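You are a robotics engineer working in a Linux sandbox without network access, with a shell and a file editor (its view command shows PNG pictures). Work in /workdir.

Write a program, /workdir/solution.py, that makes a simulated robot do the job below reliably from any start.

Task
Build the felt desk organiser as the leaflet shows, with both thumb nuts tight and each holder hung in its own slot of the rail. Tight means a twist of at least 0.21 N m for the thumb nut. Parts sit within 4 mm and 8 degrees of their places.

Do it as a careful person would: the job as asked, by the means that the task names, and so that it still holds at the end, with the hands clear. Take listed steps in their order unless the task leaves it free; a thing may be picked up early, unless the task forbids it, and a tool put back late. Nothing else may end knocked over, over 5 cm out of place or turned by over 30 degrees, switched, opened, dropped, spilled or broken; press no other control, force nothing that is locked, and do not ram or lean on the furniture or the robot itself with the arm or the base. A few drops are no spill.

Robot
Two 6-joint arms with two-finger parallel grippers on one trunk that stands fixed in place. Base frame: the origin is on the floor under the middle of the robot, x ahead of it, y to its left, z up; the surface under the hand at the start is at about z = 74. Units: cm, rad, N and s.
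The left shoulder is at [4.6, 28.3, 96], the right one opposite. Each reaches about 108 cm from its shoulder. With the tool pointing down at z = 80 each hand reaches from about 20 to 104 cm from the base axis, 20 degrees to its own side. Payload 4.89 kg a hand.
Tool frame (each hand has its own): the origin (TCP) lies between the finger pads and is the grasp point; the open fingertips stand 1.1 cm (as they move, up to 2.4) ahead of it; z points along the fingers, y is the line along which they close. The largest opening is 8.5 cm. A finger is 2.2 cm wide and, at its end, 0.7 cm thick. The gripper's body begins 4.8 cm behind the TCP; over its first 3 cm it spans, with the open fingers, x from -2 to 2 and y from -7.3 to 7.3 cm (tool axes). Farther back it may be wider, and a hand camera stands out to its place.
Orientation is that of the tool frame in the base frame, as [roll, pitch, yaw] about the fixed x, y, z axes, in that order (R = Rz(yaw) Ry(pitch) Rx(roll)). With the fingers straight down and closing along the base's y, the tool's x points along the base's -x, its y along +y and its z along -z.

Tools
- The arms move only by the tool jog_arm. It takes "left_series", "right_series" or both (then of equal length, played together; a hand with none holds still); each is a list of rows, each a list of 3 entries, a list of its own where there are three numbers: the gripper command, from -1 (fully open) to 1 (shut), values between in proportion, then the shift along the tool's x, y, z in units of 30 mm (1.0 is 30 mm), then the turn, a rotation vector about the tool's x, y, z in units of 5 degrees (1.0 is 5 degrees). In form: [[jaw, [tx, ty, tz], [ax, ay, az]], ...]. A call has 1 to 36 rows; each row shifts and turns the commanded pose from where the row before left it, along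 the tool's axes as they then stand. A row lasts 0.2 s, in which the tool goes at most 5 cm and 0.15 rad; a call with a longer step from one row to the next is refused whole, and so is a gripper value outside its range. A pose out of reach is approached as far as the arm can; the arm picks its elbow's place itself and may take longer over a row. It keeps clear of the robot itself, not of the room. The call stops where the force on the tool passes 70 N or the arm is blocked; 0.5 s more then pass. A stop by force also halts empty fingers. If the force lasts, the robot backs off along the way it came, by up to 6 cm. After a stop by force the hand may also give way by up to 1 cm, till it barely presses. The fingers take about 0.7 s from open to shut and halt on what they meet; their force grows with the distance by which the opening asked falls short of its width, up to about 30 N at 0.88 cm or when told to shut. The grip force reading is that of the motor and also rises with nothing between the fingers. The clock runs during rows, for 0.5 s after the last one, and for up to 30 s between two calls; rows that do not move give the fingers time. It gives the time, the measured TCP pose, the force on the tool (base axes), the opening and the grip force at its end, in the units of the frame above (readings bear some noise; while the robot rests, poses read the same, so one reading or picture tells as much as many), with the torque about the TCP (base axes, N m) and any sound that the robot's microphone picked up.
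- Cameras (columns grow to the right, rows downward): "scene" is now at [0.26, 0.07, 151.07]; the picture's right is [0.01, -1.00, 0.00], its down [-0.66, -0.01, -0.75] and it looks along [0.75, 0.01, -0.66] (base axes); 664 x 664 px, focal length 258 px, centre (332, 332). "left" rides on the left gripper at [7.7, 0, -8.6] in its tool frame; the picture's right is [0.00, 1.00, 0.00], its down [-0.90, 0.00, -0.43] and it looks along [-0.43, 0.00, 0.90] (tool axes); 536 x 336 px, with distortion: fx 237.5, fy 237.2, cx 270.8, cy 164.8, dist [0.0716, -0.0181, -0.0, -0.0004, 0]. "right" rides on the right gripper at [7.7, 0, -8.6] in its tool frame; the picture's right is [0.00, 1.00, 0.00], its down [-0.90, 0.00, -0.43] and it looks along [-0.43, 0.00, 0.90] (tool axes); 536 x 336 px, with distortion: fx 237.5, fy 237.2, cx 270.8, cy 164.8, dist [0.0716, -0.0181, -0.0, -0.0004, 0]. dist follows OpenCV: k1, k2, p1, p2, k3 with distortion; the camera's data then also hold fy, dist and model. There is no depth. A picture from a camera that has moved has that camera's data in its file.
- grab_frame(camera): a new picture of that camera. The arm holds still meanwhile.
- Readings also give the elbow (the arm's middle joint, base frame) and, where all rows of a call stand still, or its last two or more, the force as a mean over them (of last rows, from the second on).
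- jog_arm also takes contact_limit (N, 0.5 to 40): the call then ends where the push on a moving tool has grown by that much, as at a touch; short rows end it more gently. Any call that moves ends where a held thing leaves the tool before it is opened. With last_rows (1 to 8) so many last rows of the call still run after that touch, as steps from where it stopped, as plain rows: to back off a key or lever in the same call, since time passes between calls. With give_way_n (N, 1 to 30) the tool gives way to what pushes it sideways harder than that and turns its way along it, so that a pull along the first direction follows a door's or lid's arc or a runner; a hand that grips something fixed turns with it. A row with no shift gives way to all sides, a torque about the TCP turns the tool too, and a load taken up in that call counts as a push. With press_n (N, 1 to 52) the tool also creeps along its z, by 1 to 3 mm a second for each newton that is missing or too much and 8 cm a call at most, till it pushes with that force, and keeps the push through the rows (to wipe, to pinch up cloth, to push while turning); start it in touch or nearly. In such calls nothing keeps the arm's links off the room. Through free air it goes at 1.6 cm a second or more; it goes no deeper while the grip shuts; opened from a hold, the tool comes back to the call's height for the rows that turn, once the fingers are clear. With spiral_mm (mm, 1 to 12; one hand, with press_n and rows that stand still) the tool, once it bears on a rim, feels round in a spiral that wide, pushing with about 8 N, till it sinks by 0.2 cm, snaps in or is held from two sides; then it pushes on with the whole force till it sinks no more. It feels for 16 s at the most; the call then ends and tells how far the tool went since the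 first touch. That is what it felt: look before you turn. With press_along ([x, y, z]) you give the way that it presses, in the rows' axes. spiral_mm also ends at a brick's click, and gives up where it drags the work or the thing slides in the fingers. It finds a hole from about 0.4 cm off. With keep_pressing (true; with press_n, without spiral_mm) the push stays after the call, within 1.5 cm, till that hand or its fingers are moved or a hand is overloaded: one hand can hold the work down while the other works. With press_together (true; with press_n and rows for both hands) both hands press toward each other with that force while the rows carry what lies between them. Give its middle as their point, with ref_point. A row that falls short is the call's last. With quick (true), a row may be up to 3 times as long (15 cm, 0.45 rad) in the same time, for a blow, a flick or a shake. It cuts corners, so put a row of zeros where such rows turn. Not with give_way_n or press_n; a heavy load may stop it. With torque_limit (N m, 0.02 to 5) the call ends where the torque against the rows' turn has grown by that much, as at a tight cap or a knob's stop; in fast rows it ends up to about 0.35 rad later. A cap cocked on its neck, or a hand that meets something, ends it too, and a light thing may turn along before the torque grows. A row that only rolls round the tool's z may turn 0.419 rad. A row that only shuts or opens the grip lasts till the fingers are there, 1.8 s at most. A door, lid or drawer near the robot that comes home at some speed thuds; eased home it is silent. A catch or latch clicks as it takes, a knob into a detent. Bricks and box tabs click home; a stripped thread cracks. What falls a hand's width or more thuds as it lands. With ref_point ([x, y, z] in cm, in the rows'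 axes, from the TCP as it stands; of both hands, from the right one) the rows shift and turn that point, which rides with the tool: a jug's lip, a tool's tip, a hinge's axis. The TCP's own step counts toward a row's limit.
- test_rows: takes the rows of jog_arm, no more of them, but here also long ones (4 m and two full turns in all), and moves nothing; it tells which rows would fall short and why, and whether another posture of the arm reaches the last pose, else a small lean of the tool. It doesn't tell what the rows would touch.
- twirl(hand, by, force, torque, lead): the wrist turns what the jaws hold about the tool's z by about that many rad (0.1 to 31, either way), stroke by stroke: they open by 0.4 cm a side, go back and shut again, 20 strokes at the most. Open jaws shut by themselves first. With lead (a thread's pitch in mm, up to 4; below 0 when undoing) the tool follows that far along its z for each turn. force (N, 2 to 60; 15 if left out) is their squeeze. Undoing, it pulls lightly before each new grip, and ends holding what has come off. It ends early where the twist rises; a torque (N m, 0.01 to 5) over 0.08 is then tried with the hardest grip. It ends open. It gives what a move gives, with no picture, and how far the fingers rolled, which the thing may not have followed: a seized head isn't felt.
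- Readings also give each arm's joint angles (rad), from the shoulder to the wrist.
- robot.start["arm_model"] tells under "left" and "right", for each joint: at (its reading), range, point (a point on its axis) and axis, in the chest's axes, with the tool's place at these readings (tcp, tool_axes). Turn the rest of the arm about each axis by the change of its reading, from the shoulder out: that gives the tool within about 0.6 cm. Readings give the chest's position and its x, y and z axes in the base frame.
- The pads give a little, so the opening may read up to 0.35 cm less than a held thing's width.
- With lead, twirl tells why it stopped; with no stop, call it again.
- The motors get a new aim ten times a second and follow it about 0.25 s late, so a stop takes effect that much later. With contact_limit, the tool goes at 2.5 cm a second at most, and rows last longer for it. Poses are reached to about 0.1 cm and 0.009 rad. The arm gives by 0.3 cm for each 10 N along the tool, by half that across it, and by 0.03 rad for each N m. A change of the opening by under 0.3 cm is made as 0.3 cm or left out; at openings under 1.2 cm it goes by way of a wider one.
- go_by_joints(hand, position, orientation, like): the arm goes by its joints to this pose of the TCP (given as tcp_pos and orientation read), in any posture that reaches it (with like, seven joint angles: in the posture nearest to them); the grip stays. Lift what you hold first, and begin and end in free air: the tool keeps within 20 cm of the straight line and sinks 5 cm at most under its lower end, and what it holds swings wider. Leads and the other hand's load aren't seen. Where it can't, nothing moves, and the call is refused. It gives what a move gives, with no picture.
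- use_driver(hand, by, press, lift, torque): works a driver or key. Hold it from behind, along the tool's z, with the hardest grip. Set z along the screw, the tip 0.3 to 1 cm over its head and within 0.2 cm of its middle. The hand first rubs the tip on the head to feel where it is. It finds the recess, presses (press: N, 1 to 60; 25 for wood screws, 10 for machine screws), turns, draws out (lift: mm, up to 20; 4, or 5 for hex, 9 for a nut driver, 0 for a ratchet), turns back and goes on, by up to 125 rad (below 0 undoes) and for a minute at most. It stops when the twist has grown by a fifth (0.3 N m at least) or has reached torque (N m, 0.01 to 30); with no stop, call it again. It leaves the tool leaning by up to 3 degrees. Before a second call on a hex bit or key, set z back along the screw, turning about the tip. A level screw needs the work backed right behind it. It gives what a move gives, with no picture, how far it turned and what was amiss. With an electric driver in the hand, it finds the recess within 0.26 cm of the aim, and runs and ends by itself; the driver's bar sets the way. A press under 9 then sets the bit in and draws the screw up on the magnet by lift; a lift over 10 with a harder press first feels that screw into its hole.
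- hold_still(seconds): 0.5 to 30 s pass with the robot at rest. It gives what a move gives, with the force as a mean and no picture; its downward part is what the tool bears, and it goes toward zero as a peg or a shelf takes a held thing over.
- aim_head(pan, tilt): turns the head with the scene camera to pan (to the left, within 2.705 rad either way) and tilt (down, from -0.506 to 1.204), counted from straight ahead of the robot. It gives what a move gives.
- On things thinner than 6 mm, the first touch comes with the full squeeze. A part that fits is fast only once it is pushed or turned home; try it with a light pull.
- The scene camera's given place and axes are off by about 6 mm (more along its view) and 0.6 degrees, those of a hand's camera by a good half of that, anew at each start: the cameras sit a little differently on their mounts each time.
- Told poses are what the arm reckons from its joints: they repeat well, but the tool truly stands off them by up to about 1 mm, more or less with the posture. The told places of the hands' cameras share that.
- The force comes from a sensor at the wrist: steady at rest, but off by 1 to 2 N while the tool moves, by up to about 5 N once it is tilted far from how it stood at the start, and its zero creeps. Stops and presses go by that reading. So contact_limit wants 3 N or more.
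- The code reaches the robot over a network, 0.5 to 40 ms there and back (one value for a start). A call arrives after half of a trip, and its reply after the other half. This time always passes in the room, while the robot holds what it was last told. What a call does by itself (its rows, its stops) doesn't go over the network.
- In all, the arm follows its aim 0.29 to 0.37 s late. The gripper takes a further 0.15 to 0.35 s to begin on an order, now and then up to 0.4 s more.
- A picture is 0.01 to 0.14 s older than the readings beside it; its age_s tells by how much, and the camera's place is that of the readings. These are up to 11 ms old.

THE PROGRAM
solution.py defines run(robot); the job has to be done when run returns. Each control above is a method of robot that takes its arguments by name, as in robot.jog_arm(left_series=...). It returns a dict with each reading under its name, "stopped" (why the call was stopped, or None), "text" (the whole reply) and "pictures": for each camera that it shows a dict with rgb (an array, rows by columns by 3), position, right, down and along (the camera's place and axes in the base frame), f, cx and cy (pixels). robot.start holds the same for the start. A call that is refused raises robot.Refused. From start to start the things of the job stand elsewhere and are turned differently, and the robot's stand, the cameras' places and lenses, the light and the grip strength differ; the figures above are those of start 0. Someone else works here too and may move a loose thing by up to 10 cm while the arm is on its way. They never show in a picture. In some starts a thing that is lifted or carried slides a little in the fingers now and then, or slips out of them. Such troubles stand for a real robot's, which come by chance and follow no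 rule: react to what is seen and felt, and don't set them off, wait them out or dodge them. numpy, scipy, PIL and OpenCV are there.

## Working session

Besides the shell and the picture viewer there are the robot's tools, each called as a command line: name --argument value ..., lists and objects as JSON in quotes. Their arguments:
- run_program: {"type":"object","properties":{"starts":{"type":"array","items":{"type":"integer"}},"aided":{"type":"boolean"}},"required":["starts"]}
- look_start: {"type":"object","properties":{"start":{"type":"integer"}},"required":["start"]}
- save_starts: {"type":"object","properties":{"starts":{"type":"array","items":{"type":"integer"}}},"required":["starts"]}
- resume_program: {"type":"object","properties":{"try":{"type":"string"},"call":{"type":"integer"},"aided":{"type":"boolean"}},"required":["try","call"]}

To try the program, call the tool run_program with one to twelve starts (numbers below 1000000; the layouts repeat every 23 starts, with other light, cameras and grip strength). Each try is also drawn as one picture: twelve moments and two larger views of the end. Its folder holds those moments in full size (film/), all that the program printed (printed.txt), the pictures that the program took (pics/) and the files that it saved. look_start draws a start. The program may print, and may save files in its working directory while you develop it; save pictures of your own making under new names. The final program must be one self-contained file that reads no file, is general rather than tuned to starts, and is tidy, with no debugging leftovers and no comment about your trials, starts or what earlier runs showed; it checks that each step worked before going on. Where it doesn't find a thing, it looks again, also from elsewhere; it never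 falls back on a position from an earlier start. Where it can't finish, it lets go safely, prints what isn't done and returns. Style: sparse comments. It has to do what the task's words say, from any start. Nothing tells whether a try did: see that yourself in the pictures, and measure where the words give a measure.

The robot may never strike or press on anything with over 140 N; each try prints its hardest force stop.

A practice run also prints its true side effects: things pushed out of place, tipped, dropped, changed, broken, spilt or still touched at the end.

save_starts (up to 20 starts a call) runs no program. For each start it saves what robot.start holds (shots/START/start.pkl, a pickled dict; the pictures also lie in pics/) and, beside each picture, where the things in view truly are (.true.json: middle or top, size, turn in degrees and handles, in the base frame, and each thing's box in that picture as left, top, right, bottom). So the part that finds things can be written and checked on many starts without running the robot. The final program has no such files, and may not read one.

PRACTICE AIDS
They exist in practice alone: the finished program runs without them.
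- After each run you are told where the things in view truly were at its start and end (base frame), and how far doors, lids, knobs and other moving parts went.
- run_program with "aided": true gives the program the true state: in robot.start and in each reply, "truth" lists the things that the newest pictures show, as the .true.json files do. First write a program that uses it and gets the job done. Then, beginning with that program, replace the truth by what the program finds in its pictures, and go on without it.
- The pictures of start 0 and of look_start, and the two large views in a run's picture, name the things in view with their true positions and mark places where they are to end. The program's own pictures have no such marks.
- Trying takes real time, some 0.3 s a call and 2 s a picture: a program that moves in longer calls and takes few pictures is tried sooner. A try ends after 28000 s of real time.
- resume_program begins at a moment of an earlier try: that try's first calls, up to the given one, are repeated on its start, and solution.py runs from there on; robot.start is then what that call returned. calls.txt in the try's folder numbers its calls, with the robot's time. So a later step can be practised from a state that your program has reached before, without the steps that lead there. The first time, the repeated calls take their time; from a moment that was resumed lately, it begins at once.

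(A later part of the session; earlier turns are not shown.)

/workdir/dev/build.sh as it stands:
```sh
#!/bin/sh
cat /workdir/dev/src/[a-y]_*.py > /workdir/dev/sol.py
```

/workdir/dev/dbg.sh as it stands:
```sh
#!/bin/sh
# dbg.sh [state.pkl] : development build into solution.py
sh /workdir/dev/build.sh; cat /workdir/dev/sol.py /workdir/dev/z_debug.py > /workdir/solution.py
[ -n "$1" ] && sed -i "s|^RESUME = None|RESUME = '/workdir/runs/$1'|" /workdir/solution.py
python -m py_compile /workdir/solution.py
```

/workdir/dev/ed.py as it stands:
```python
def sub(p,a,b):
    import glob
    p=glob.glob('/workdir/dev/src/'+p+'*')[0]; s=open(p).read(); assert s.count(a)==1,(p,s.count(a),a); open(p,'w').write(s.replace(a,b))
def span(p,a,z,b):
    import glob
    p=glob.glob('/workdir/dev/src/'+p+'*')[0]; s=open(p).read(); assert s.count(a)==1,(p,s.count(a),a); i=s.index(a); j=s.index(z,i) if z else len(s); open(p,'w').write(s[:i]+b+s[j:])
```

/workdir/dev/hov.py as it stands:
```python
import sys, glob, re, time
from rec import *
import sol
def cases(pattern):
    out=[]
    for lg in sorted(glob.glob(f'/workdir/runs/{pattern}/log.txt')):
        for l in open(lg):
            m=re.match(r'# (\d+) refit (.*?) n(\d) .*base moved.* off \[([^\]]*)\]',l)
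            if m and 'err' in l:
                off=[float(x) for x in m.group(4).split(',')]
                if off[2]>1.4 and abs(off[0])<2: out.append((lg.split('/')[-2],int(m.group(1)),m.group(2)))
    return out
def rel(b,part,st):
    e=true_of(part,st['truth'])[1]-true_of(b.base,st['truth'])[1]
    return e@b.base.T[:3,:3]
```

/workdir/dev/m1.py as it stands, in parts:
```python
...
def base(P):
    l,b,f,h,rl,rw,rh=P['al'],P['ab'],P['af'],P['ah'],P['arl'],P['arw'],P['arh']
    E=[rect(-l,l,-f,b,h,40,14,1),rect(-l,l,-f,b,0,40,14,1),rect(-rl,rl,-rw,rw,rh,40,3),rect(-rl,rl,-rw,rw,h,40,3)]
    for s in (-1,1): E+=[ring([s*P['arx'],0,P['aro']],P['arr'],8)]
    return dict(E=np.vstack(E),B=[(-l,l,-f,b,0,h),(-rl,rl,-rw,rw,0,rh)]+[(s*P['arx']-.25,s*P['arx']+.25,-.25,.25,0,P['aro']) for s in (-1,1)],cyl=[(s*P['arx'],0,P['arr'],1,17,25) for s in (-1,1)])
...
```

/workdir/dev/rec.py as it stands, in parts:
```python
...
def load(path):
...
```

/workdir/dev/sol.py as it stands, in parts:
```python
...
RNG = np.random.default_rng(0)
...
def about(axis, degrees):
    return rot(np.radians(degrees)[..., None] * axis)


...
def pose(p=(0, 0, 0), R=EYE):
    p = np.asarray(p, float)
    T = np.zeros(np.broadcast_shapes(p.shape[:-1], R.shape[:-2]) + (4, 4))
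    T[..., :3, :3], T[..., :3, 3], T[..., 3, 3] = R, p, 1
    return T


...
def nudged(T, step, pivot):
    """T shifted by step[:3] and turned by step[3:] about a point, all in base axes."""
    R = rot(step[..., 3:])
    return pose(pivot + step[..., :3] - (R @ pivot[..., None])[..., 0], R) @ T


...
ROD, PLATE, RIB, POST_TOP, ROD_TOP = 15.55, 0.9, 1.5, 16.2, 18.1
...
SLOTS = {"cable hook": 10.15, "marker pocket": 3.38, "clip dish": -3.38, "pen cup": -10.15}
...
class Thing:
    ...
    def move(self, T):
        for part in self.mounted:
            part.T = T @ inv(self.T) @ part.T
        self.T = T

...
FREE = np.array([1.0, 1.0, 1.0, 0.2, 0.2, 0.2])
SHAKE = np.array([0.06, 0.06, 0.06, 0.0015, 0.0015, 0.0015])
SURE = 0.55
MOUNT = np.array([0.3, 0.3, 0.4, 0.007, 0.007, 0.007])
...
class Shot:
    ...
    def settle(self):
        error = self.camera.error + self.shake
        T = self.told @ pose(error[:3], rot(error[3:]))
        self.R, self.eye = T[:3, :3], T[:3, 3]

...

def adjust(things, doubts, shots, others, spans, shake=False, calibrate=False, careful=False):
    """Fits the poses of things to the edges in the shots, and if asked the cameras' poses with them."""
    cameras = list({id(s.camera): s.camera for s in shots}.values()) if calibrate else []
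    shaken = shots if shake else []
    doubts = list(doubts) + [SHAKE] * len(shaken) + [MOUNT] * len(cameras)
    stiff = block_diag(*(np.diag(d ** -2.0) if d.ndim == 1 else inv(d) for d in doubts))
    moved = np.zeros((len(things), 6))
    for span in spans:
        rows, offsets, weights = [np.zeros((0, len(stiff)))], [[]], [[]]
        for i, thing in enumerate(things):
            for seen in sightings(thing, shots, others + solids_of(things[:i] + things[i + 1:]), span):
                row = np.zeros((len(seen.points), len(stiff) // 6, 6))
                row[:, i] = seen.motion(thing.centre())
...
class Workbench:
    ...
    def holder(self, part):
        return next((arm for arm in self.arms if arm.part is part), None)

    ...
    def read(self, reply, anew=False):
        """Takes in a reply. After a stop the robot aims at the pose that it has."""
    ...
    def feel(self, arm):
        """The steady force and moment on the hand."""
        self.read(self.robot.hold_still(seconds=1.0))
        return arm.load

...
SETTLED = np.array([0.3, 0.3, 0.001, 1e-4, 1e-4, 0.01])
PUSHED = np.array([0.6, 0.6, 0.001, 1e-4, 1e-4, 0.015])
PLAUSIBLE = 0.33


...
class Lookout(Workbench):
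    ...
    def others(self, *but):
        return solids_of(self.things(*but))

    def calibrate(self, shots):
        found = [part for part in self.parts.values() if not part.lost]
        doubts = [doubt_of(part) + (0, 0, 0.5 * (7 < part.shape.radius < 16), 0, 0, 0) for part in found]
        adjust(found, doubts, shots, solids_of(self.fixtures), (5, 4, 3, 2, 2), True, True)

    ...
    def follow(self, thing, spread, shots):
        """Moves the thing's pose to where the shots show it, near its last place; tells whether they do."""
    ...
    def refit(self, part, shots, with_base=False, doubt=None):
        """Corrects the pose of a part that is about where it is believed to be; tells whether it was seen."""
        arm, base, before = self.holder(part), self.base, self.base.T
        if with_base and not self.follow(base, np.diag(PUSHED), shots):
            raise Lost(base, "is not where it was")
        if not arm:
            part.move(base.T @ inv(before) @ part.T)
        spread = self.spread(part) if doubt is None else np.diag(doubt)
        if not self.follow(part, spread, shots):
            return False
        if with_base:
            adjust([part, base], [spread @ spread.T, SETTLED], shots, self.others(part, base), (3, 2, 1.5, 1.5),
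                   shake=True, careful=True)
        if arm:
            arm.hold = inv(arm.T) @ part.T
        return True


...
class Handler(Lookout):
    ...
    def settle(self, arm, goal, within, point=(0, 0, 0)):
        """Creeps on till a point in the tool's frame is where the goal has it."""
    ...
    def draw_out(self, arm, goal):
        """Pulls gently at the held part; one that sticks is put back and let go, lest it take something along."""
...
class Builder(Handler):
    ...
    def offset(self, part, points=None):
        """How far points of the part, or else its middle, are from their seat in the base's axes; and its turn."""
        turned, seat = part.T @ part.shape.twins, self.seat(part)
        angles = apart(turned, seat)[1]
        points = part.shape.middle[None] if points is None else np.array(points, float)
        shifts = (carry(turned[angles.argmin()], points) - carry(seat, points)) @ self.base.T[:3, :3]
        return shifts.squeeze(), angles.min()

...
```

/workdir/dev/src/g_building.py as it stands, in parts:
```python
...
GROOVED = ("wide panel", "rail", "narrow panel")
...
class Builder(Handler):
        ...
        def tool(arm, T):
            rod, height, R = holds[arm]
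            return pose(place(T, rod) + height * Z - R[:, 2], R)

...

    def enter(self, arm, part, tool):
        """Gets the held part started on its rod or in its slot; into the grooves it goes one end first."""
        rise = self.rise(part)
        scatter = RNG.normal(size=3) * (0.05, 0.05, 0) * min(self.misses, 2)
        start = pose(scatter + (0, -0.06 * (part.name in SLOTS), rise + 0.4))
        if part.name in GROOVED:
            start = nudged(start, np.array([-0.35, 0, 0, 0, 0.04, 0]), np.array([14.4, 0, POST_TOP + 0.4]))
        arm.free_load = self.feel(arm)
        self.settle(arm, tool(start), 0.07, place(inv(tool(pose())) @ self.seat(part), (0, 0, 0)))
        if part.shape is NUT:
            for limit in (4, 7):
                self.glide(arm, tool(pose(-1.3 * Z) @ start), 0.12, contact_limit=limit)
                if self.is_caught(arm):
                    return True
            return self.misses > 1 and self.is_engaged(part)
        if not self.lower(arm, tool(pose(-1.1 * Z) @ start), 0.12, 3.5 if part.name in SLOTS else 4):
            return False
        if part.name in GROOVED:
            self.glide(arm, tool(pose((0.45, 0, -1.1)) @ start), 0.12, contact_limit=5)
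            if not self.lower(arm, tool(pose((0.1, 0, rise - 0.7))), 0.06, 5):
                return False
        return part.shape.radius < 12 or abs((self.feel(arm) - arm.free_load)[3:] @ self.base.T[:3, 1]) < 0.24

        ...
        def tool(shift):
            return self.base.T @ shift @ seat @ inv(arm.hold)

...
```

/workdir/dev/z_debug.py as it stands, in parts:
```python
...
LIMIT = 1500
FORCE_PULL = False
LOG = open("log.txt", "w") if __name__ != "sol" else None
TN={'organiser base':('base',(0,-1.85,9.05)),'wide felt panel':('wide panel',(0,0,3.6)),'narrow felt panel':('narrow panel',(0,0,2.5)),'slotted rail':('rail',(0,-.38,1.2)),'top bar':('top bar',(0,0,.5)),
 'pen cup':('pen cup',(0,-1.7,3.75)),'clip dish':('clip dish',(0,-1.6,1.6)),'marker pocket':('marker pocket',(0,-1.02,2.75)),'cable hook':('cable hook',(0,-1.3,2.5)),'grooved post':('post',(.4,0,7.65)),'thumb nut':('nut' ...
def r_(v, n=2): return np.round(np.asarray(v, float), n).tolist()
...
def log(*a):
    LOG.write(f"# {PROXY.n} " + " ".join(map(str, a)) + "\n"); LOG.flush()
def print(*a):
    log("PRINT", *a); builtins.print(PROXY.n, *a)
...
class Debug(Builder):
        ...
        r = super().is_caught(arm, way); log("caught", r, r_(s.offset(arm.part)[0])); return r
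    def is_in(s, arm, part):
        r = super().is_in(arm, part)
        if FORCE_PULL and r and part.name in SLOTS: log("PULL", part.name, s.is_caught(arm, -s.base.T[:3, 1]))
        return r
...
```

```bash
cd /workdir/dev; export OMP_NUM_THREADS=1 OPENBLAS_NUM_THREADS=1; nproc; cat rec.py | head -60; cat > hov3.py <<'E'
from hov import *
half=int(sys.argv[1])
def allcases(pattern):
    out=[]
    for lg in sorted(glob.glob(f'/workdir/runs/{pattern}/log.txt')):
        for l in open(lg):
            m=re.match(r'# (\d+) refit (.*?) n(\d) .*base moved.* off \[([^\]]*)\]',l)
            if m and 'err' in l:
                off=[float(x) for x in m.group(4).split(',')]
                if abs(off[0])<2: out.append((lg.split('/')[-2],int(m.group(1)),m.group(2),off[2]>1.4))
    return out
C=[c for c in allcases('03[56]_*') if not c[3] or 'panel' in c[2] or c[2]=='rail'][half::2]
def final(b,part,shots,shake,spans,doubt):
    sol.SHAKE=np.array(shake)
    spread=b.spread(part) if doubt is None else np.diag(doubt)
    sol.adjust([part,b.base],[spread@spread.T,SETTLED],shots,b.others(part,b.base),spans,shake=True,careful=True)
V={'now':([.06,.06,.06,.0015,.0015,.0015],(3,2,1.5,1.5)),
   'new':([.2,.2,.35,.004,.004,.004],(5,3,2,1.5,1.5)),
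   'new3':([.2,.2,.35,.004,.004,.004],(3,2,1.5,1.5)),
   'mid':([.15,.15,.25,.003,.003,.003],(4,3,2,1.5,1.5)),
}
res=[]
for run,n,name,hover in C:
    try: b,part,shots,st=load(f'{run}/refit_{n:04d}.pkl')
    except Exception as e: continue
    doubt=st.get('doubt'); before=b.base.T
    b.follow(b.base,np.diag(PUSHED),shots)
    if not b.holder(part): part.move(b.base.T@inv(before)@part.T)
    b.follow(part,b.spread(part) if doubt is None else np.diag(doubt),shots)
    B,P=b.base.T,part.T; r={'pre':rel(b,part,st)}
    for k,(shake,spans) in V.items():
        b.base.move(B); part.T=P
        for s in shots: s.shake=np.zeros(6); s.settle()
        final(b,part,shots,shake,spans,doubt); r[k]=rel(b,part,st)
    res.append((run,n,name,'hover' if hover else 'held' if b.holder(part) else 'free',r))
pickle.dump(res,open(f'hovb{half}.pkl','wb'))
E
cat > hov4.py <<'E'
import pickle,numpy as np
res=sum((pickle.load(open(f'hovb{h}.pkl','rb')) for h in (0,1)),[])
for state in ('hover','held','free'):
  for kind in ('post','panel','rail','bar','nut',('hook','pocket','dish','cup')):
    R=[r for r in res if r[2].endswith(kind) and r[3]==state and np.isfinite(r[4]['pre']).all()]
    if not R: continue
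    print(state,kind,len(R))
    for k in R[0][4]:
        e=np.array([r[4][k] for r in R]); d=np.linalg.norm(e,axis=1)
        print(f'  {k:5s} mean {e.mean(0).round(2)} sd {e.std(0).round(3)} d rms {np.sqrt((d**2).mean()):.3f} top {np.sort(d)[::-1][:4].round(2)}')
E
time (python hov3.py 0 & python hov3.py 1; wait); python hov4.py
```

```text
1
from data import *
import sol
START=pickle.load(open('/workdir/shots/0/start.pkl','rb'))
def load(path):
    st=pickle.load(open(path if path[0]=='/' else '/workdir/runs/'+path,'rb'))
    class R: start=START
    s=Builder(R)
    for n,(T,lost) in st['parts'].items(): s.parts[n].T,s.parts[n].lost=T,lost
    s.base.mounted=[s.parts[n] for n in st['mounted']]
    s.fixtures=[Thing(n,{"leaflet":LEAFLET,"peg holder":PEG_HOLDER,"slotted holder":SLOTTED_HOLDER}.get(n) or fixture_shape(b),T) for n,T,b in st['fixtures']]
    s.table,s.bare,s.site=st['table'],st['bare'],st['site']
    for a,(e,w,asked,part,hold,span,T,width,*_) in zip(s.arms,st['arms']):
        a.camera.error,a.camera.wood,a.asked,a.part,a.hold,a.span,a.T,a.aim,a.width=e,w,asked,s.parts.get(part),hold,span,T,T,width
    for a in s.arms:
        if a.part: a.grip(a.part,inv(a.hold),a.span)
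    shots=[]
    for told,png,focal,centre,lens,right,wood,aT,aS in st.get('shots',[]):
        pic=dict(right=told[:3,0],down=told[:3,1],along=told[:3,2],position=told[:3,3],rgb=cv2.imdecode(png,1),f=focal[0],fy=focal[1],cx=centre[0],cy=centre[1],dist=lens)
        h=Shot(pic,s.arms[right].camera,Solids(aT,aS)); h.wood=wood; shots.append(h)
    return s,s.parts.get(st.get('part')),shots,st
def true_of(part,truth):
    key=part.name.split()[-1] if part.shape in(POST,NUT) else part.name
    c=[(t,place(part.T,TN[t['name']][1])-t['centre']) for t in truth or [] if TN.get(t['name'],[0])[0]==key]
    return min(c,key=lambda x:norm(x[1])) if c else (None,np.full(3,np.nan))
def zoom(shot,things,others,centre,size,px=500,dots=True):
    half=float(np.clip(size*237/norm(shot.eye-centre),15,200)); sc=px/2/half
    o=shot.project(np.array([centre],float))[0][0].round()-half
    im=cv2.warpAffine((255*(shot.image/255)**.7).astype('uint8'),np.array([[sc,0,-o[0]*sc],[0,sc,-o[1]*sc]],float),(px,px),flags=cv2.INTER_CUBIC)
    for t in things if dots else []:
        for f in sightings(t,[shot],others+solids_of([x for x in things if x is not t]),1.5):
            for q,off,g in zip((f.uv-o)*sc,f.offset,f.strength):
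                cv2.circle(im,(int(q[0]*16),int(q[1]*16)),20,(0,255,0) if g>6 and abs(off)<.8 else (255,0,255),-1,cv2.LINE_AA,4)
    return im[::-1,::-1] if shot.R[2,1]>0 else im
def show(ims,cols): grid(ims,cols,'/workdir/view/a.png')
def ortho(h,T,o,u,v,ru,rv,sc=45,gamma=.8):
    a,b=np.meshgrid(ru[0]+np.arange(int((ru[1]-ru[0])*sc))/sc,rv[1]-np.arange(int((rv[1]-rv[0])*sc))/sc)
    P=carry(T,(np.array(o)+a[...,None]*u+b[...,None]*v).reshape(-1,3)); uv=h.project(P)[0].reshape(a.shape+(2,))
    im=sample(h.image,uv[...,0],uv[...,1],cv2.INTER_CUBIC).clip(0,255); im=(255*(im/255)**gamma).astype('uint8').copy()
    for x in range(int(np.ceil(ru[0])),int(ru[1])+1):
        for y in range(int(np.ceil(rv[0])),int(rv[1])+1): cv2.circle(im,(int((x-ru[0])*sc),int((rv[1]-y)*sc)),1+(y==0 or x%5==0),(0,255,255),-1)
    return im
hover panel 41
  pre   mean [ 0.02  0.06 -0.03] sd [0.053 0.084 0.064] d rms 0.137 top [0.29 0.29 0.23 0.23]
  now   mean [ 0.02  0.06 -0.01] sd [0.055 0.078 0.056] d rms 0.126 top [0.27 0.26 0.23 0.21]
  new   mean [0.02 0.05 0.01] sd [0.056 0.068 0.052] d rms 0.117 top [0.23 0.23 0.2  0.16]
  new3  mean [0.02 0.05 0.01] sd [0.055 0.069 0.052] d rms 0.118 top [0.23 0.23 0.21 0.17]
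  mid   mean [0.02 0.05 0.01] sd [0.056 0.07  0.051] d rms 0.117 top [0.24 0.23 0.2  0.16]
hover rail 20
  pre   mean [ 0.01  0.05 -0.06] sd [0.07  0.071 0.049] d rms 0.133 top [0.23 0.2  0.18 0.16]
  now   mean [ 0.01  0.04 -0.04] sd [0.071 0.07  0.047] d rms 0.127 top [0.21 0.17 0.16 0.16]
  new   mean [ 0.01  0.04 -0.01] sd [0.07  0.069 0.04 ] d rms 0.115 top [0.19 0.16 0.15 0.14]
  new3  mean [ 0.01  0.04 -0.01] sd [0.07  0.07  0.037] d rms 0.115 top [0.2  0.16 0.15 0.15]
  mid   mean [ 0.01  0.04 -0.01] sd [0.067 0.069 0.038] d rms 0.113 top [0.2  0.16 0.15 0.14]
held post 40
  pre   mean [-0.    0.05 -0.  ] sd [0.087 0.093 0.079] d rms 0.157 top [0.26 0.25 0.25 0.24]
  now   mean [0.   0.05 0.  ] sd [0.086 0.09  0.084] d rms 0.157 top [0.3  0.25 0.25 0.23]
  new   mean [-0.    0.03  0.01] sd [0.081 0.078 0.07 ] d rms 0.136 top [0.3  0.21 0.2  0.2 ]
  new3  mean [0.   0.03 0.01] sd [0.082 0.077 0.069] d rms 0.136 top [0.3  0.21 0.2  0.2 ]
  mid   mean [0.   0.03 0.01] sd [0.082 0.079 0.074] d rms 0.140 top [0.3  0.22 0.21 0.21]
held panel 41
  pre   mean [ 0.01  0.04 -0.07] sd [0.103 0.095 0.054] d rms 0.171 top [0.35 0.34 0.28 0.27]
  now   mean [ 0.01  0.05 -0.06] sd [0.103 0.095 0.054] d rms 0.168 top [0.34 0.33 0.28 0.26]
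  new   mean [ 0.02  0.03 -0.05] sd [0.087 0.071 0.06 ] d rms 0.140 top [0.32 0.3  0.23 0.2 ]
  new3  mean [ 0.01  0.03 -0.05] sd [0.097 0.085 0.057] d rms 0.152 top [0.32 0.32 0.26 0.23]
  mid   mean [ 0.02  0.03 -0.04] sd [0.096 0.072 0.058] d rms 0.144 top [0.34 0.32 0.23 0.2 ]
held rail 20
  pre   mean [ 0.06  0.04 -0.09] sd [0.138 0.109 0.058] d rms 0.219 top [0.37 0.37 0.36 0.32]
  now   mean [ 0.06  0.04 -0.08] sd [0.136 0.106 0.054] d rms 0.209 top [0.39 0.36 0.35 0.29]
  new   mean [ 0.01  0.   -0.06] sd [0.097 0.047 0.045] d rms 0.131 top [0.23 0.19 0.19 0.17]
  new3  mean [ 0.02  0.01 -0.06] sd [0.109 0.064 0.047] d rms 0.148 top [0.31 0.23 0.21 0.18]
  mid   mean [ 0.01  0.01 -0.06] sd [0.093 0.052 0.046] d rms 0.131 top [0.22 0.22 0.18 0.16]
held bar 21
  pre   mean [-0.04  0.06 -0.03] sd [0.123 0.122 0.058] d rms 0.200 top [0.52 0.36 0.31 0.26]
  now   mean [-0.04  0.06 -0.02] sd [0.123 0.118 0.058] d rms 0.196 top [0.53 0.35 0.28 0.24]
  new   mean [-0.01  0.03  0.  ] sd [0.113 0.072 0.054] d rms 0.148 top [0.37 0.33 0.2  0.16]
  new3  mean [-0.03  0.03  0.  ] sd [0.114 0.073 0.053] d rms 0.151 top [0.38 0.33 0.2  0.17]
  mid   mean [-0.02  0.04  0.  ] sd [0.118 0.077 0.052] d rms 0.156 top [0.39 0.33 0.2  0.19]
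held ('hook', 'pocket', 'dish', 'cup') 85
  pre   mean [ 0.    0.06 -0.  ] sd [0.087 0.085 0.064] d rms 0.149 top [0.43 0.29 0.26 0.25]
  now   mean [-0.    0.06  0.  ] sd [0.085 0.083 0.068] d rms 0.149 top [0.43 0.29 0.26 0.25]
  new   mean [-0.    0.05  0.02] sd [0.077 0.071 0.082] d rms 0.143 top [0.3  0.29 0.23 0.23]
  new3  mean [0.   0.06 0.01] sd [0.077 0.077 0.072] d rms 0.144 top [0.42 0.28 0.26 0.23]
  mid   mean [-0.    0.05  0.01] sd [0.078 0.068 0.077] d rms 0.141 top [0.29 0.27 0.24 0.23]
free post 40
  pre   mean [0.01 0.06 0.03] sd [0.073 0.1   0.07 ] d rms 0.156 top [0.32 0.32 0.26 0.24]
  now   mean [0.01 0.05 0.02] sd [0.071 0.097 0.058] d rms 0.146 top [0.3  0.26 0.23 0.23]
  new   mean [0.01 0.04 0.03] sd [0.067 0.086 0.052] d rms 0.130 top [0.24 0.24 0.21 0.21]
  new3  mean [0.01 0.04 0.03] sd [0.067 0.089 0.052] d rms 0.133 top [0.24 0.23 0.23 0.21]
  mid   mean [0.01 0.04 0.03] sd [0.067 0.088 0.051] d rms 0.132 top [0.24 0.24 0.22 0.21]
free panel 41
  pre   mean [-0.01  0.06 -0.06] sd [0.097 0.08  0.045] d rms 0.156 top [0.3  0.29 0.29 0.24]
  now   mean [-0.02  0.05 -0.05] sd [0.098 0.073 0.044] d rms 0.151 top [0.31 0.3  0.24 0.24]
  new   mean [-0.01  0.05 -0.05] sd [0.093 0.053 0.039] d rms 0.134 top [0.3  0.26 0.23 0.2 ]
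  new3  mean [-0.01  0.05 -0.05] sd [0.092 0.056 0.044] d rms 0.136 top [0.3  0.25 0.22 0.2 ]
  mid   mean [-0.01  0.05 -0.05] sd [0.094 0.054 0.041] d rms 0.136 top [0.3  0.26 0.23 0.2 ]
free rail 20
  pre   mean [ 0.06  0.06 -0.08] sd [0.101 0.11  0.068] d rms 0.202 top [0.4  0.27 0.27 0.25]
  now   mean [ 0.05  0.06 -0.08] sd [0.101 0.099 0.062] d rms 0.190 top [0.37 0.27 0.25 0.24]
  new   mean [ 0.05  0.01 -0.06] sd [0.075 0.037 0.046] d rms 0.123 top [0.25 0.2  0.17 0.14]
  new3  mean [ 0.05  0.03 -0.06] sd [0.084 0.068 0.051] d rms 0.147 top [0.3  0.25 0.2  0.18]
  mid   mean [ 0.05  0.02 -0.06] sd [0.082 0.038 0.048] d rms 0.131 top [0.27 0.19 0.18 0.15]
free bar 21
  pre   mean [-0.03  0.05 -0.05] sd [0.121 0.101 0.053] d rms 0.183 top [0.56 0.32 0.19 0.18]
  now   mean [-0.03  0.05 -0.03] sd [0.123 0.092 0.049] d rms 0.174 top [0.55 0.32 0.18 0.15]
  new   mean [-0.01  0.03 -0.01] sd [0.122 0.059 0.051] d rms 0.149 top [0.4  0.33 0.21 0.14]
  new3  mean [-0.01  0.03 -0.01] sd [0.121 0.059 0.052] d rms 0.149 top [0.4  0.33 0.18 0.14]
  mid   mean [-0.01  0.03 -0.01] sd [0.123 0.062 0.049] d rms 0.150 top [0.42 0.33 0.21 0.14]
free nut 80
  pre   mean [ 0.01  0.08 -0.07] sd [0.086 0.076 0.058] d rms 0.169 top [0.51 0.31 0.31 0.3 ]
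  now   mean [ 0.01  0.08 -0.07] sd [0.083 0.072 0.052] d rms 0.161 top [0.46 0.32 0.28 0.28]
  new   mean [ 0.01  0.07 -0.07] sd [0.07  0.066 0.045] d rms 0.146 top [0.39 0.29 0.25 0.25]
  new3  mean [ 0.01  0.07 -0.07] sd [0.071 0.065 0.045] d rms 0.146 top [0.39 0.29 0.25 0.25]
  mid   mean [ 0.01  0.07 -0.07] sd [0.073 0.066 0.046] d rms 0.148 top [0.39 0.29 0.26 0.25]
free ('hook', 'pocket', 'dish', 'cup') 160
  pre   mean [-0.01  0.03  0.02] sd [0.07  0.061 0.08 ] d rms 0.128 top [0.32 0.29 0.29 0.27]
  now   mean [-0.01  0.03  0.02] sd [0.067 0.059 0.081] d rms 0.127 top [0.31 0.3  0.28 0.28]
  new   mean [0.   0.03 0.03] sd [0.065 0.057 0.082] d rms 0.128 top [0.32 0.26 0.25 0.25]
  new3  mean [0.   0.03 0.03] sd [0.065 0.058 0.082] d rms 0.127 top [0.32 0.29 0.26 0.25]
  mid   mean [0.   0.03 0.03] sd [0.064 0.058 0.082] d rms 0.127 top [0.31 0.28 0.26 0.26]
real	2m22.216s
user	4m35.386s
sys	0m2.518s
```

```bash
cd /workdir/dev; python - <<'E'
from ed import *
sub('c_','''SHAKE = np.array([0.06, 0.06, 0.06, 0.0015, 0.0015, 0.0015])
''','')
sub('c_','''def adjust(things, doubts, shots, others, spans, shake=False, calibrate=False, careful=False):
    """Fits the poses of things to the edges in the shots, and if asked the cameras' poses with them."""''',
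'''def adjust(things, doubts, shots, others, spans, shake=(), calibrate=False, careful=False):
    """Fits the poses of things to the edges in the shots; if asked, also each shot's pose and the cameras' mounts."""''')
sub('c_','''    doubts = list(doubts) + [SHAKE] * len(shaken)''','''    doubts = list(doubts) + [np.array(shake)] * len(shaken)''')
sub('e_','''PLAUSIBLE = 0.33
''','''FINE_SHAKE = (0.06, 0.06, 0.06, 0.0015, 0.0015, 0.0015)
LOOSE_SHAKE = (0.2, 0.2, 0.35, 0.004, 0.004, 0.004)
PLAUSIBLE = 0.33
''')
sub('e_','(5, 4, 3, 2, 2), True, True)','(5, 4, 3, 2, 2), FINE_SHAKE, True)')
sub('e_','''self.others(part, base), (3, 2, 1.5, 1.5),
                   shake=True, careful=True)''','''self.others(part, base), (5, 3, 2, 1.5, 1.5),
                   LOOSE_SHAKE, careful=True)''')
span('g_','    def enter(self, arm, part, tool):','        self.settle(arm, tool(start), 0.07','''    def enter(self, arm, part, tool):
        """Gets the held part started on its rod or in its slot. After a miss a short part feels around for it."""
        misses = min(self.misses, 2)
        aim = RNG.normal(size=3) * (0.05, 0.05, 0) * misses + (0, -0.06 * (part.name in SLOTS), self.rise(part) + 0.4)
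        arm.free_load = self.feel(arm)
        for k in range(1 + 4 * misses * (part.shape.radius < 12)):
            start = pose(aim + 0.13 * np.sqrt(k) * about(Z, 137.5 * k) @ X)
            if k:
                self.draw_out(arm, pose((tool(start)[2, 3] - arm.T[2, 3]) * Z) @ arm.T)
            if self.start_in(arm, part, tool, start):
                return True
        return False

    def start_in(self, arm, part, tool, start):
        """Tries once from a pose just over the entry. Into the grooves a part goes one end first."""
        rise = self.rise(part)
        if part.name in GROOVED:
            start = nudged(start, np.array([-0.35, 0, 0, 0, 0.04, 0]), np.array([14.4, 0, POST_TOP + 0.4]))
''')
E
cat ed.py; grep -n "SHAKE\|shake" src/*; sed -n '/def enter/,/def joggle/p' src/g_building.py; sed -n 520,540p /workdir/runs/037_start119/calls.txt | cut -c1-220
```

```text
def sub(p,a,b):
    import glob
    p=glob.glob('/workdir/dev/src/'+p+'*')[0]; s=open(p).read(); assert s.count(a)==1,(p,s.count(a),a); open(p,'w').write(s.replace(a,b))
def span(p,a,z,b):
    import glob
    p=glob.glob('/workdir/dev/src/'+p+'*')[0]; s=open(p).read(); assert s.count(a)==1,(p,s.count(a),a); i=s.index(a); j=s.index(z,i) if z else len(s); open(p,'w').write(s[:i]+b+s[j:])
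src/c_vision.py:35:        self.camera, self.arms, self.shake = camera, arms, np.zeros(6)
src/c_vision.py:55:        error = self.camera.error + self.shake
src/c_vision.py:173:def adjust(things, doubts, shots, others, spans, shake=(), calibrate=False, careful=False):
src/c_vision.py:176:    shaken = shots if shake else []
src/c_vision.py:177:    doubts = list(doubts) + [np.array(shake)] * len(shaken) + [MOUNT] * len(cameras)
src/c_vision.py:187:                if shake:
src/c_vision.py:190:                    row[:, len(things) + len(shaken) + cameras.index(seen.shot.camera)] = view
src/c_vision.py:195:        so_far = np.concatenate([moved.ravel()] + [s.shake for s in shaken] + [c.error for c in cameras])
src/c_vision.py:204:        for shot in shaken:
src/c_vision.py:205:            shot.shake = shot.shake + next(steps)
src/c_vision.py:208:        for shot in shaken or shots * calibrate:
src/e_looking.py:11:FINE_SHAKE = (0.06, 0.06, 0.06, 0.0015, 0.0015, 0.0015)
src/e_looking.py:12:LOOSE_SHAKE = (0.2, 0.2, 0.35, 0.004, 0.004, 0.004)
src/e_looking.py:105:        adjust(found, doubts, shots, solids_of(self.fixtures), (5, 4, 3, 2, 2), FINE_SHAKE, True)
src/e_looking.py:254:                   LOOSE_SHAKE, careful=True)
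    def enter(self, arm, part, tool):
        """Gets the held part started on its rod or in its slot. After a miss a short part feels around for it."""
        misses = min(self.misses, 2)
        aim = RNG.normal(size=3) * (0.05, 0.05, 0) * misses + (0, -0.06 * (part.name in SLOTS), self.rise(part) + 0.4)
        arm.free_load = self.feel(arm)
        for k in range(1 + 4 * misses * (part.shape.radius < 12)):
            start = pose(aim + 0.13 * np.sqrt(k) * about(Z, 137.5 * k) @ X)
            if k:
                self.draw_out(arm, pose((tool(start)[2, 3] - arm.T[2, 3]) * Z) @ arm.T)
            if self.start_in(arm, part, tool, start):
                return True
        return False

    def start_in(self, arm, part, tool, start):
        """Tries once from a pose just over the entry. Into the grooves a part goes one end first."""
        rise = self.rise(part)
        if part.name in GROOVED:
            start = nudged(start, np.array([-0.35, 0, 0, 0, 0.04, 0]), np.array([14.4, 0, POST_TOP + 0.4]))
        self.settle(arm, tool(start), 0.07, place(inv(tool(pose())) @ self.seat(part), (0, 0, 0)))
        if part.shape is NUT:
            for limit in (4, 7):
                self.glide(arm, tool(pose(-1.3 * Z) @ start), 0.12, contact_limit=limit)
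                if self.is_caught(arm):
                    return True
            return self.misses > 1 and self.is_engaged(part)
        if not self.lower(arm, tool(pose(-1.1 * Z) @ start), 0.12, 3.5 if part.name in SLOTS else 4):
            return False
        if part.name in GROOVED:
            self.glide(arm, tool(pose((0.45, 0, -1.1)) @ start), 0.12, contact_limit=5)
            if not self.lower(arm, tool(pose((0.1, 0, rise - 0.7))), 0.06, 5):
                return False
        return part.shape.radius < 12 or abs((self.feel(arm) - arm.free_load)[3:] @ self.base.T[:3, 1]) < 0.24

    def joggle(self, arm):
520 1435.1 s grab_frame
521 1435.4 s test_rows
522 1440.3 s jog_arm
523 1440.3 s test_rows
524 1444.2 s jog_arm
525 1445.5 s jog_arm
526 1445.5 s grab_frame
527 1447.3 s jog_arm
528 1450.4 s jog_arm
529 1450.5 s grab_frame
530 1452.4 s jog_arm
531 1454.0 s jog_arm
532 1454.4 s test_rows
533 1456.4 s jog_arm
534 1458.1 s jog_arm
535 1458.2 s test_rows
536 1459.8 s jog_arm
537 1459.9 s grab_frame
538 1459.9 s test_rows
539 1463.1 s jog_arm
540 1463.1 s grab_frame
```

```bash
cd /workdir/runs/037_start119; ls pics | awk -F_ '$1>=500 && $1<=560' | grep png | tr '\n' ' '; python - <<'E'
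import cv2,glob,json,numpy as np
fs=[f for f in sorted(glob.glob('pics/*.png')) if 515<=int(f.split('/')[1].split('_')[0])<=550]
ims=[]
for f in fs[:9]:
    im=cv2.imread(f); j=json.load(open(f[:-4]+'.json')); im=(255*(im/255)**.7).astype('uint8')
    cv2.putText(im,f[5:-4]+' '+str(np.round(j['position'],0)),(5,15),0,.5,(0,255,255),1); ims.append(im)
while len(ims)%3: ims.append(0*ims[0])
cv2.imwrite('/workdir/view/a.png',np.vstack([np.hstack(ims[i:i+3]) for i in range(0,len(ims),3)]))
E
```

```text
514_right.png 515_left.png 518_left.png 519_right.png 527_right.png 530_right.png 539_left.png 545_left.png 546_right.png 
```

View /workdir/view/a.png

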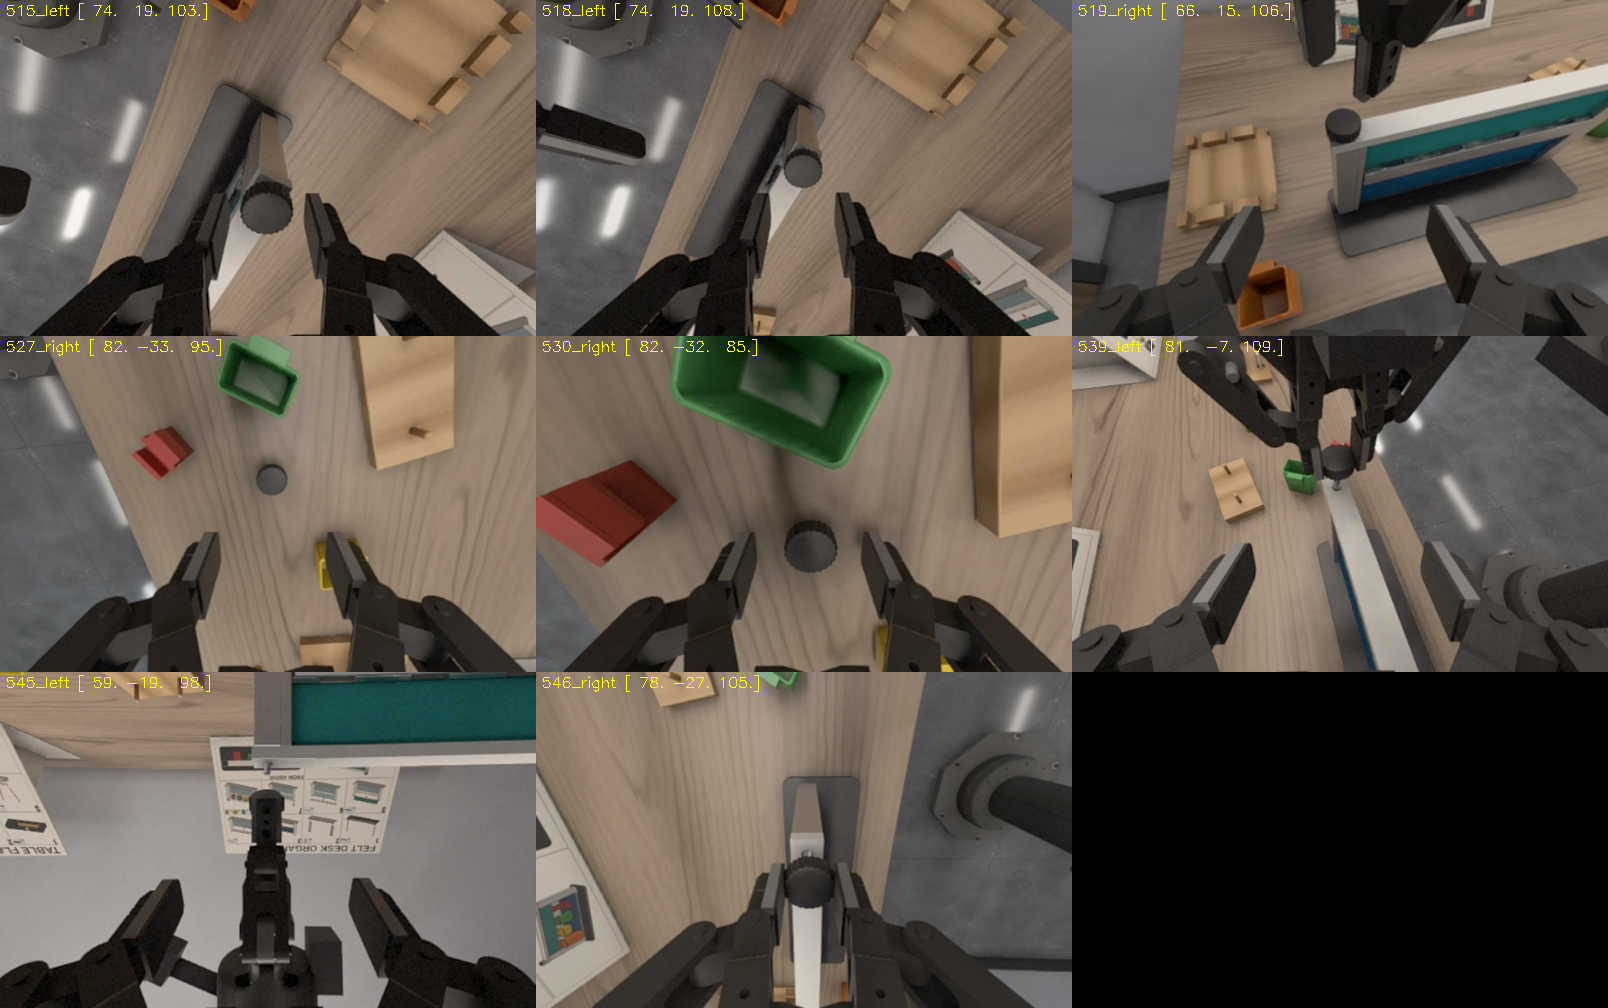

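```bash
cd /workdir/runs/037_start119; cat printed.txt | head -20; ls pics | awk -F_ '$1>=560 && $1<=640' | grep png | tr '\n' ' '; sed -n 572,600p calls.txt | tr '\n' ';'; python - <<'E'
import cv2,glob,json,numpy as np
fs=[f for f in sorted(glob.glob('pics/*.png')) if 575<=int(f.split('/')[1].split('_')[0])<=612]
ims=[]
for f in fs[:6]:
    im=cv2.imread(f); j=json.load(open(f[:-4]+'.json')); im=(255*(im/255)**.7).astype('uint8')
    cv2.putText(im,f[5:-4]+' '+str(np.round(j['position'],0)),(5,15),0,.5,(0,255,255),1); ims.append(im)
while len(ims)%3: ims.append(0*ims[0])
cv2.imwrite('/workdir/view/a.png',np.vstack([np.hstack(ims[i:i+3]) for i in range(0,len(ims),3)]))
E
```

```text
sliding the base: stopped in row 4 (right hand): the held thing left the tool; the commanded pose is now the measured one
the first post slipped out of the right hand
the cable hook slipped out of the right hand
the cable hook was not found
the cable hook was not found
the cable hook was not found
Not done: cable hook
570_left.png 571_right.png 574_left.png 575_right.png 582_right.png 585_right.png 593_right.png 596_right.png 599_right.png 602_right.png 607_left.png 610_left.png 613_left.png 616_left.png 619_left.png 622_left.png 627_right.png 630_right.png 633_right.png 636_right.png 639_right.png 572 1501.9 s test_rows;573 1503.7 s jog_arm;574 1503.8 s grab_frame;575 1503.8 s test_rows;576 1506.1 s jog_arm;577 1506.1 s grab_frame;578 1506.2 s test_rows;579 1511.4 s jog_arm;580 1511.5 s grab_frame;581 1511.5 s test_rows;582 1514.2 s jog_arm;583 1514.2 s grab_frame;584 1514.2 s test_rows;585 1517.9 s jog_arm;586 1518.0 s grab_frame;587 1524.6 s test_rows;588 1526.8 s jog_arm;589 1526.8 s test_rows;590 1530.3 s jog_arm;591 1530.3 s grab_frame;592 1530.3 s test_rows;593 1532.0 s jog_arm;594 1532.0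 s grab_frame;595 1532.1 s test_rows;596 1534.3 s jog_arm;597 1534.4 s grab_frame;598 1534.4 s test_rows;599 1539.7 s jog_arm;600 1539.7 s grab_frame;
```

View /workdir/view/a.png

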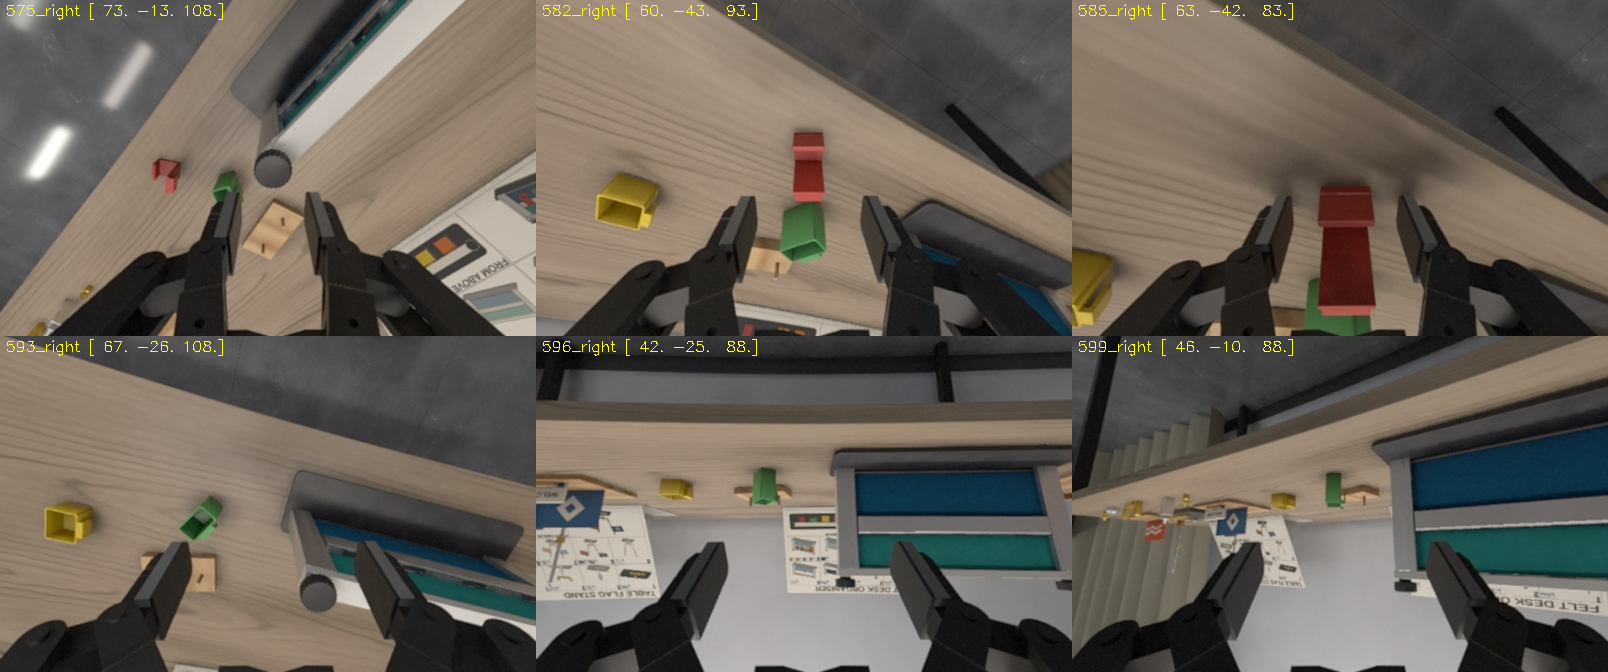

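```bash
cd /workdir/dev; python - <<'E'
s=open('z_debug.py').read()
s=s.replace("FORCE_PULL = False\n","FORCE_PULL = False\nBIAS = 0.0\nBIASES = {}\n")
s=s.replace('''    def is_in(s, arm, part):
''','''    def enter(s, arm, part, tool):
        if BIAS and part.shape.radius < 12:
            b = BIASES.setdefault(part.name, BIAS * about(Z, np.random.uniform(0, 360)) @ X)
            arm.hold = inv(arm.T) @ pose(b) @ part.T; part.T = arm.T @ arm.hold
            log("BIAS", part.name, r_(b @ s.base.T[:3, :3]))
        return super().enter(arm, part, tool)
    def start_in(s, arm, part, tool, start):
        r = super().start_in(arm, part, tool, start); log("start_in", part.name, r_(start[:2, 3]), r, r_(s.offset(part)[0])); return r
    def is_in(s, arm, part):
''',1)
open('z_debug.py','w').write(s)
E
cd /workdir; sh dev/dbg.sh; sed -i 's/^BIAS = 0.0/BIAS = 0.33/; s/^LIMIT = .*/LIMIT = 2500/' solution.py; grep -n "^LIMIT\|^BIAS" solution.py; awk 'length>120' dev/sol.py
```

```text
2329:LIMIT = 2500
2331:BIAS = 0.33
2332:BIASES = {}
```

run_program --starts '[115,121,125]' --aided true

```text
start 115: the program ran to its end; ended at 1796 s after 907 calls; force stops 0; side effects: none; picture: runs/039_start115/film.png
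truly, at the start (base frame, cm): organiser base middle [88.2, -3.3, 83.0], turned -99.0 degrees; grooved post middle [94.9, -28.8, 83.4], turned -97.0 degrees; grooved post middle [94.1, -35.3, 83.4], turned -97.0 degrees; wide felt panel middle [87.8, 37.0, 78.4], turned 3.0 degrees; narrow felt panel middle [88.0, 32.6, 77.3], turned 3.0 degrees; slotted rail middle [88.2, 27.7, 76.0], turned 3.0 degrees; top bar middle [78.8, 20.4, 74.5], turned 0.0 degrees; pen cup middle [77.5, -34.7, 77.7], turned -103.0 degrees; clip dish middle [70.0, 12.1, 75.6], turned 168.0 degrees; marker pocket middle [67.9, -16.9, 76.7], turned 174.0 degrees; cable hook middle [69.3, 3.2, 76.5], turned -14.0 degrees; thumb nut middle [63.9, -31.2, 74.8], turned 176.0 degrees; thumb nut middle [73.2, -5.2, 74.8], turned 82.0 degrees; slotted holder middle [88.0, 32.6, 75.1], turned -87.0 degrees; peg holder middle [94.5, -31.9, 76.0], turned -97.0 degrees
truly, at the end (base frame, cm): organiser base middle [78.6, -1.2, 83.0], turned -94.0 degrees; grooved post middle [81.5, 13.8, 82.5], turned -94.0 degrees; grooved post middle [79.3, -16.3, 82.5], turned 86.0 degrees; wide felt panel middle [80.4, -1.2, 79.0], turned 86.0 degrees; narrow felt panel middle [80.4, -1.2, 87.5], turned -94.0 degrees; slotted rail middle [80.0, -1.2, 83.7], turned -94.0 degrees; top bar middle [80.4, -1.2, 90.7], turned -94.0 degrees; pen cup middle [78.3, 9.3, 81.3], turned -94.0 degrees; clip dish middle [77.8, 2.6, 83.5], turned -94.0 degrees; marker pocket middle [77.9, -4.5, 82.4], turned -94.0 degrees; cable hook middle [77.1, -11.1, 82.6], turned -94.0 degrees; thumb nut middle [79.2, -16.8, 92.0], turned -74.0 degrees; thumb nut middle [81.6, 14.1, 92.0], turned -133.0 degrees
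121 the first post did not go in
424 the first nut did not go in
483 the first nut did not go in
582 the second nut did not go in
636 the second nut did not go in
811 the clip dish is not yet in its place
907 The organiser is built.
calls 907 clock 1796 wall 2522 cpu 100 MB 305

start 121: the program ran to its end; ended at 1760 s after 887 calls; force stops 0; side effects: none; picture: runs/039_start121/film.png
truly, at the start (base frame, cm): organiser base middle [88.6, -0.7, 83.0], turned -86.0 degrees; grooved post middle [91.1, -27.8, 83.4], turned -85.0 degrees; grooved post middle [91.7, -34.3, 83.4], turned -85.0 degrees; wide felt panel middle [85.1, 35.6, 78.4], turned 8.0 degrees; narrow felt panel middle [85.8, 31.1, 77.3], turned 8.0 degrees; slotted rail middle [86.4, 26.3, 76.0], turned 8.0 degrees; top bar middle [82.0, 20.3, 74.5], turned 0.0 degrees; pen cup middle [70.4, -5.4, 77.7], turned 143.0 degrees; clip dish middle [70.5, 13.6, 75.6], turned 127.0 degrees; marker pocket middle [77.0, -25.4, 76.7], turned 91.0 degrees; cable hook middle [75.3, 2.8, 76.5], turned 28.0 degrees; thumb nut middle [68.5, -17.2, 74.8], turned -8.0 degrees; thumb nut middle [77.9, -33.6, 74.8], turned -171.0 degrees; peg holder middle [91.4, -30.9, 76.0], turned -85.0 degrees; spear finial middle [70.5, -64.5, 75.5], turned 180.0 degrees; welcome sign middle [78.8, -66.0, 77.0], turned -90.0 degrees
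truly, at the end (base frame, cm): organiser base middle [80.1, -0.7, 83.0], turned -89.0 degrees; grooved post middle [81.7, 14.5, 82.5], turned -90.0 degrees; grooved post middle [82.1, -15.7, 82.5], turned 91.0 degrees; wide felt panel middle [81.9, -0.5, 78.9], turned -89.0 degrees; narrow felt panel middle [81.9, -0.5, 87.3], turned -89.0 degrees; slotted rail middle [81.5, -0.5, 83.5], turned -89.0 degrees; top bar middle [81.9, -0.6, 90.7], turned 91.0 degrees; pen cup middle [78.9, 9.6, 81.1], turned -89.0 degrees; clip dish middle [78.9, 2.9, 83.3], turned -89.0 degrees; marker pocket middle [79.7, -3.8, 82.2], turned -89.0 degrees; cable hook middle [79.5, -10.9, 82.4], turned -89.0 degrees; thumb nut middle [81.7, 14.9, 92.0], turned -35.0 degrees; thumb nut middle [82.2, -16.1, 92.0], turned -6.0 degrees
125 the first post did not go in
235 the second post did not go in
454 the first nut did not go in
547 the second nut did not go in
607 the second nut did not go in
887 The organiser is built.
calls 887 clock 1760 wall 2475 cpu 86 MB 304

start 125: the program ran to its end; ended at 2232 s after 1199 calls; force stops 0; side effects: none; picture: runs/039_start125/film.png
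truly, at the start (base frame, cm): organiser base middle [94.3, -8.3, 83.0], turned 65.0 degrees; grooved post middle [89.7, -31.2, 83.4], turned -88.0 degrees; grooved post middle [90.0, -37.7, 83.4], turned -88.0 degrees; wide felt panel middle [85.5, 31.4, 78.4], turned -9.0 degrees; narrow felt panel middle [84.8, 27.0, 77.3], turned -9.0 degrees; slotted rail middle [83.3, 17.1, 75.2], turned -176.0 degrees; top bar middle [89.3, 15.3, 74.5], turned -175.0 degrees; pen cup middle [75.2, -30.7, 77.7], turned 131.0 degrees; clip dish middle [73.5, 7.8, 75.6], turned -91.0 degrees; marker pocket middle [70.1, 0.9, 76.7], turned -174.0 degrees; cable hook middle [75.5, -11.1, 76.5], turned 37.0 degrees; thumb nut middle [72.9, -20.9, 74.8], turned -84.0 degrees; thumb nut middle [87.7, -47.2, 74.8], turned -143.0 degrees; peg holder middle [89.8, -34.3, 76.0], turned -88.0 degrees; slotted holder middle [84.8, 27.0, 75.1], turned -99.0 degrees; spear finial middle [75.5, -69.5, 75.5], turned 180.0 degrees
truly, at the end (base frame, cm): organiser base middle [74.6, -8.2, 83.0], turned 90.0 degrees; grooved post middle [72.7, -23.3, 82.5], turned 89.0 degrees; grooved post middle [72.9, 6.9, 82.5], turned -91.0 degrees; wide felt panel middle [72.8, -8.3, 78.9], turned 90.0 degrees; narrow felt panel middle [72.9, -8.3, 87.1], turned -90.0 degrees; slotted rail middle [73.2, -8.3, 83.4], turned 90.0 degrees; top bar middle [72.8, -8.3, 90.7], turned -91.0 degrees; clip dish middle [75.7, -11.8, 83.1], turned 90.0 degrees; marker pocket middle [75.1, -4.8, 82.0], turned 90.0 degrees; cable hook middle [75.4, 1.8, 82.3], turned 90.0 degrees; thumb nut middle [72.7, -23.7, 92.0], turned -119.0 degrees; thumb nut middle [72.9, 7.3, 92.0], turned -146.0 degrees
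446 the second nut did not go in
550 the cable hook is not yet in its place
564 the cable hook did not come free
665 the cable hook was not found
770 the cable hook did not go down
796 the cable hook is not to be seen in its place
912 the marker pocket did not go in
996 the clip dish is not yet in its place
1020 the clip dish is not yet in its place
1030 the clip dish was not where the fingers came down
1135 the marker pocket is not where it was
1199 The organiser is built.
calls 1199 clock 2232 wall 3223 cpu 154 MB 528
```

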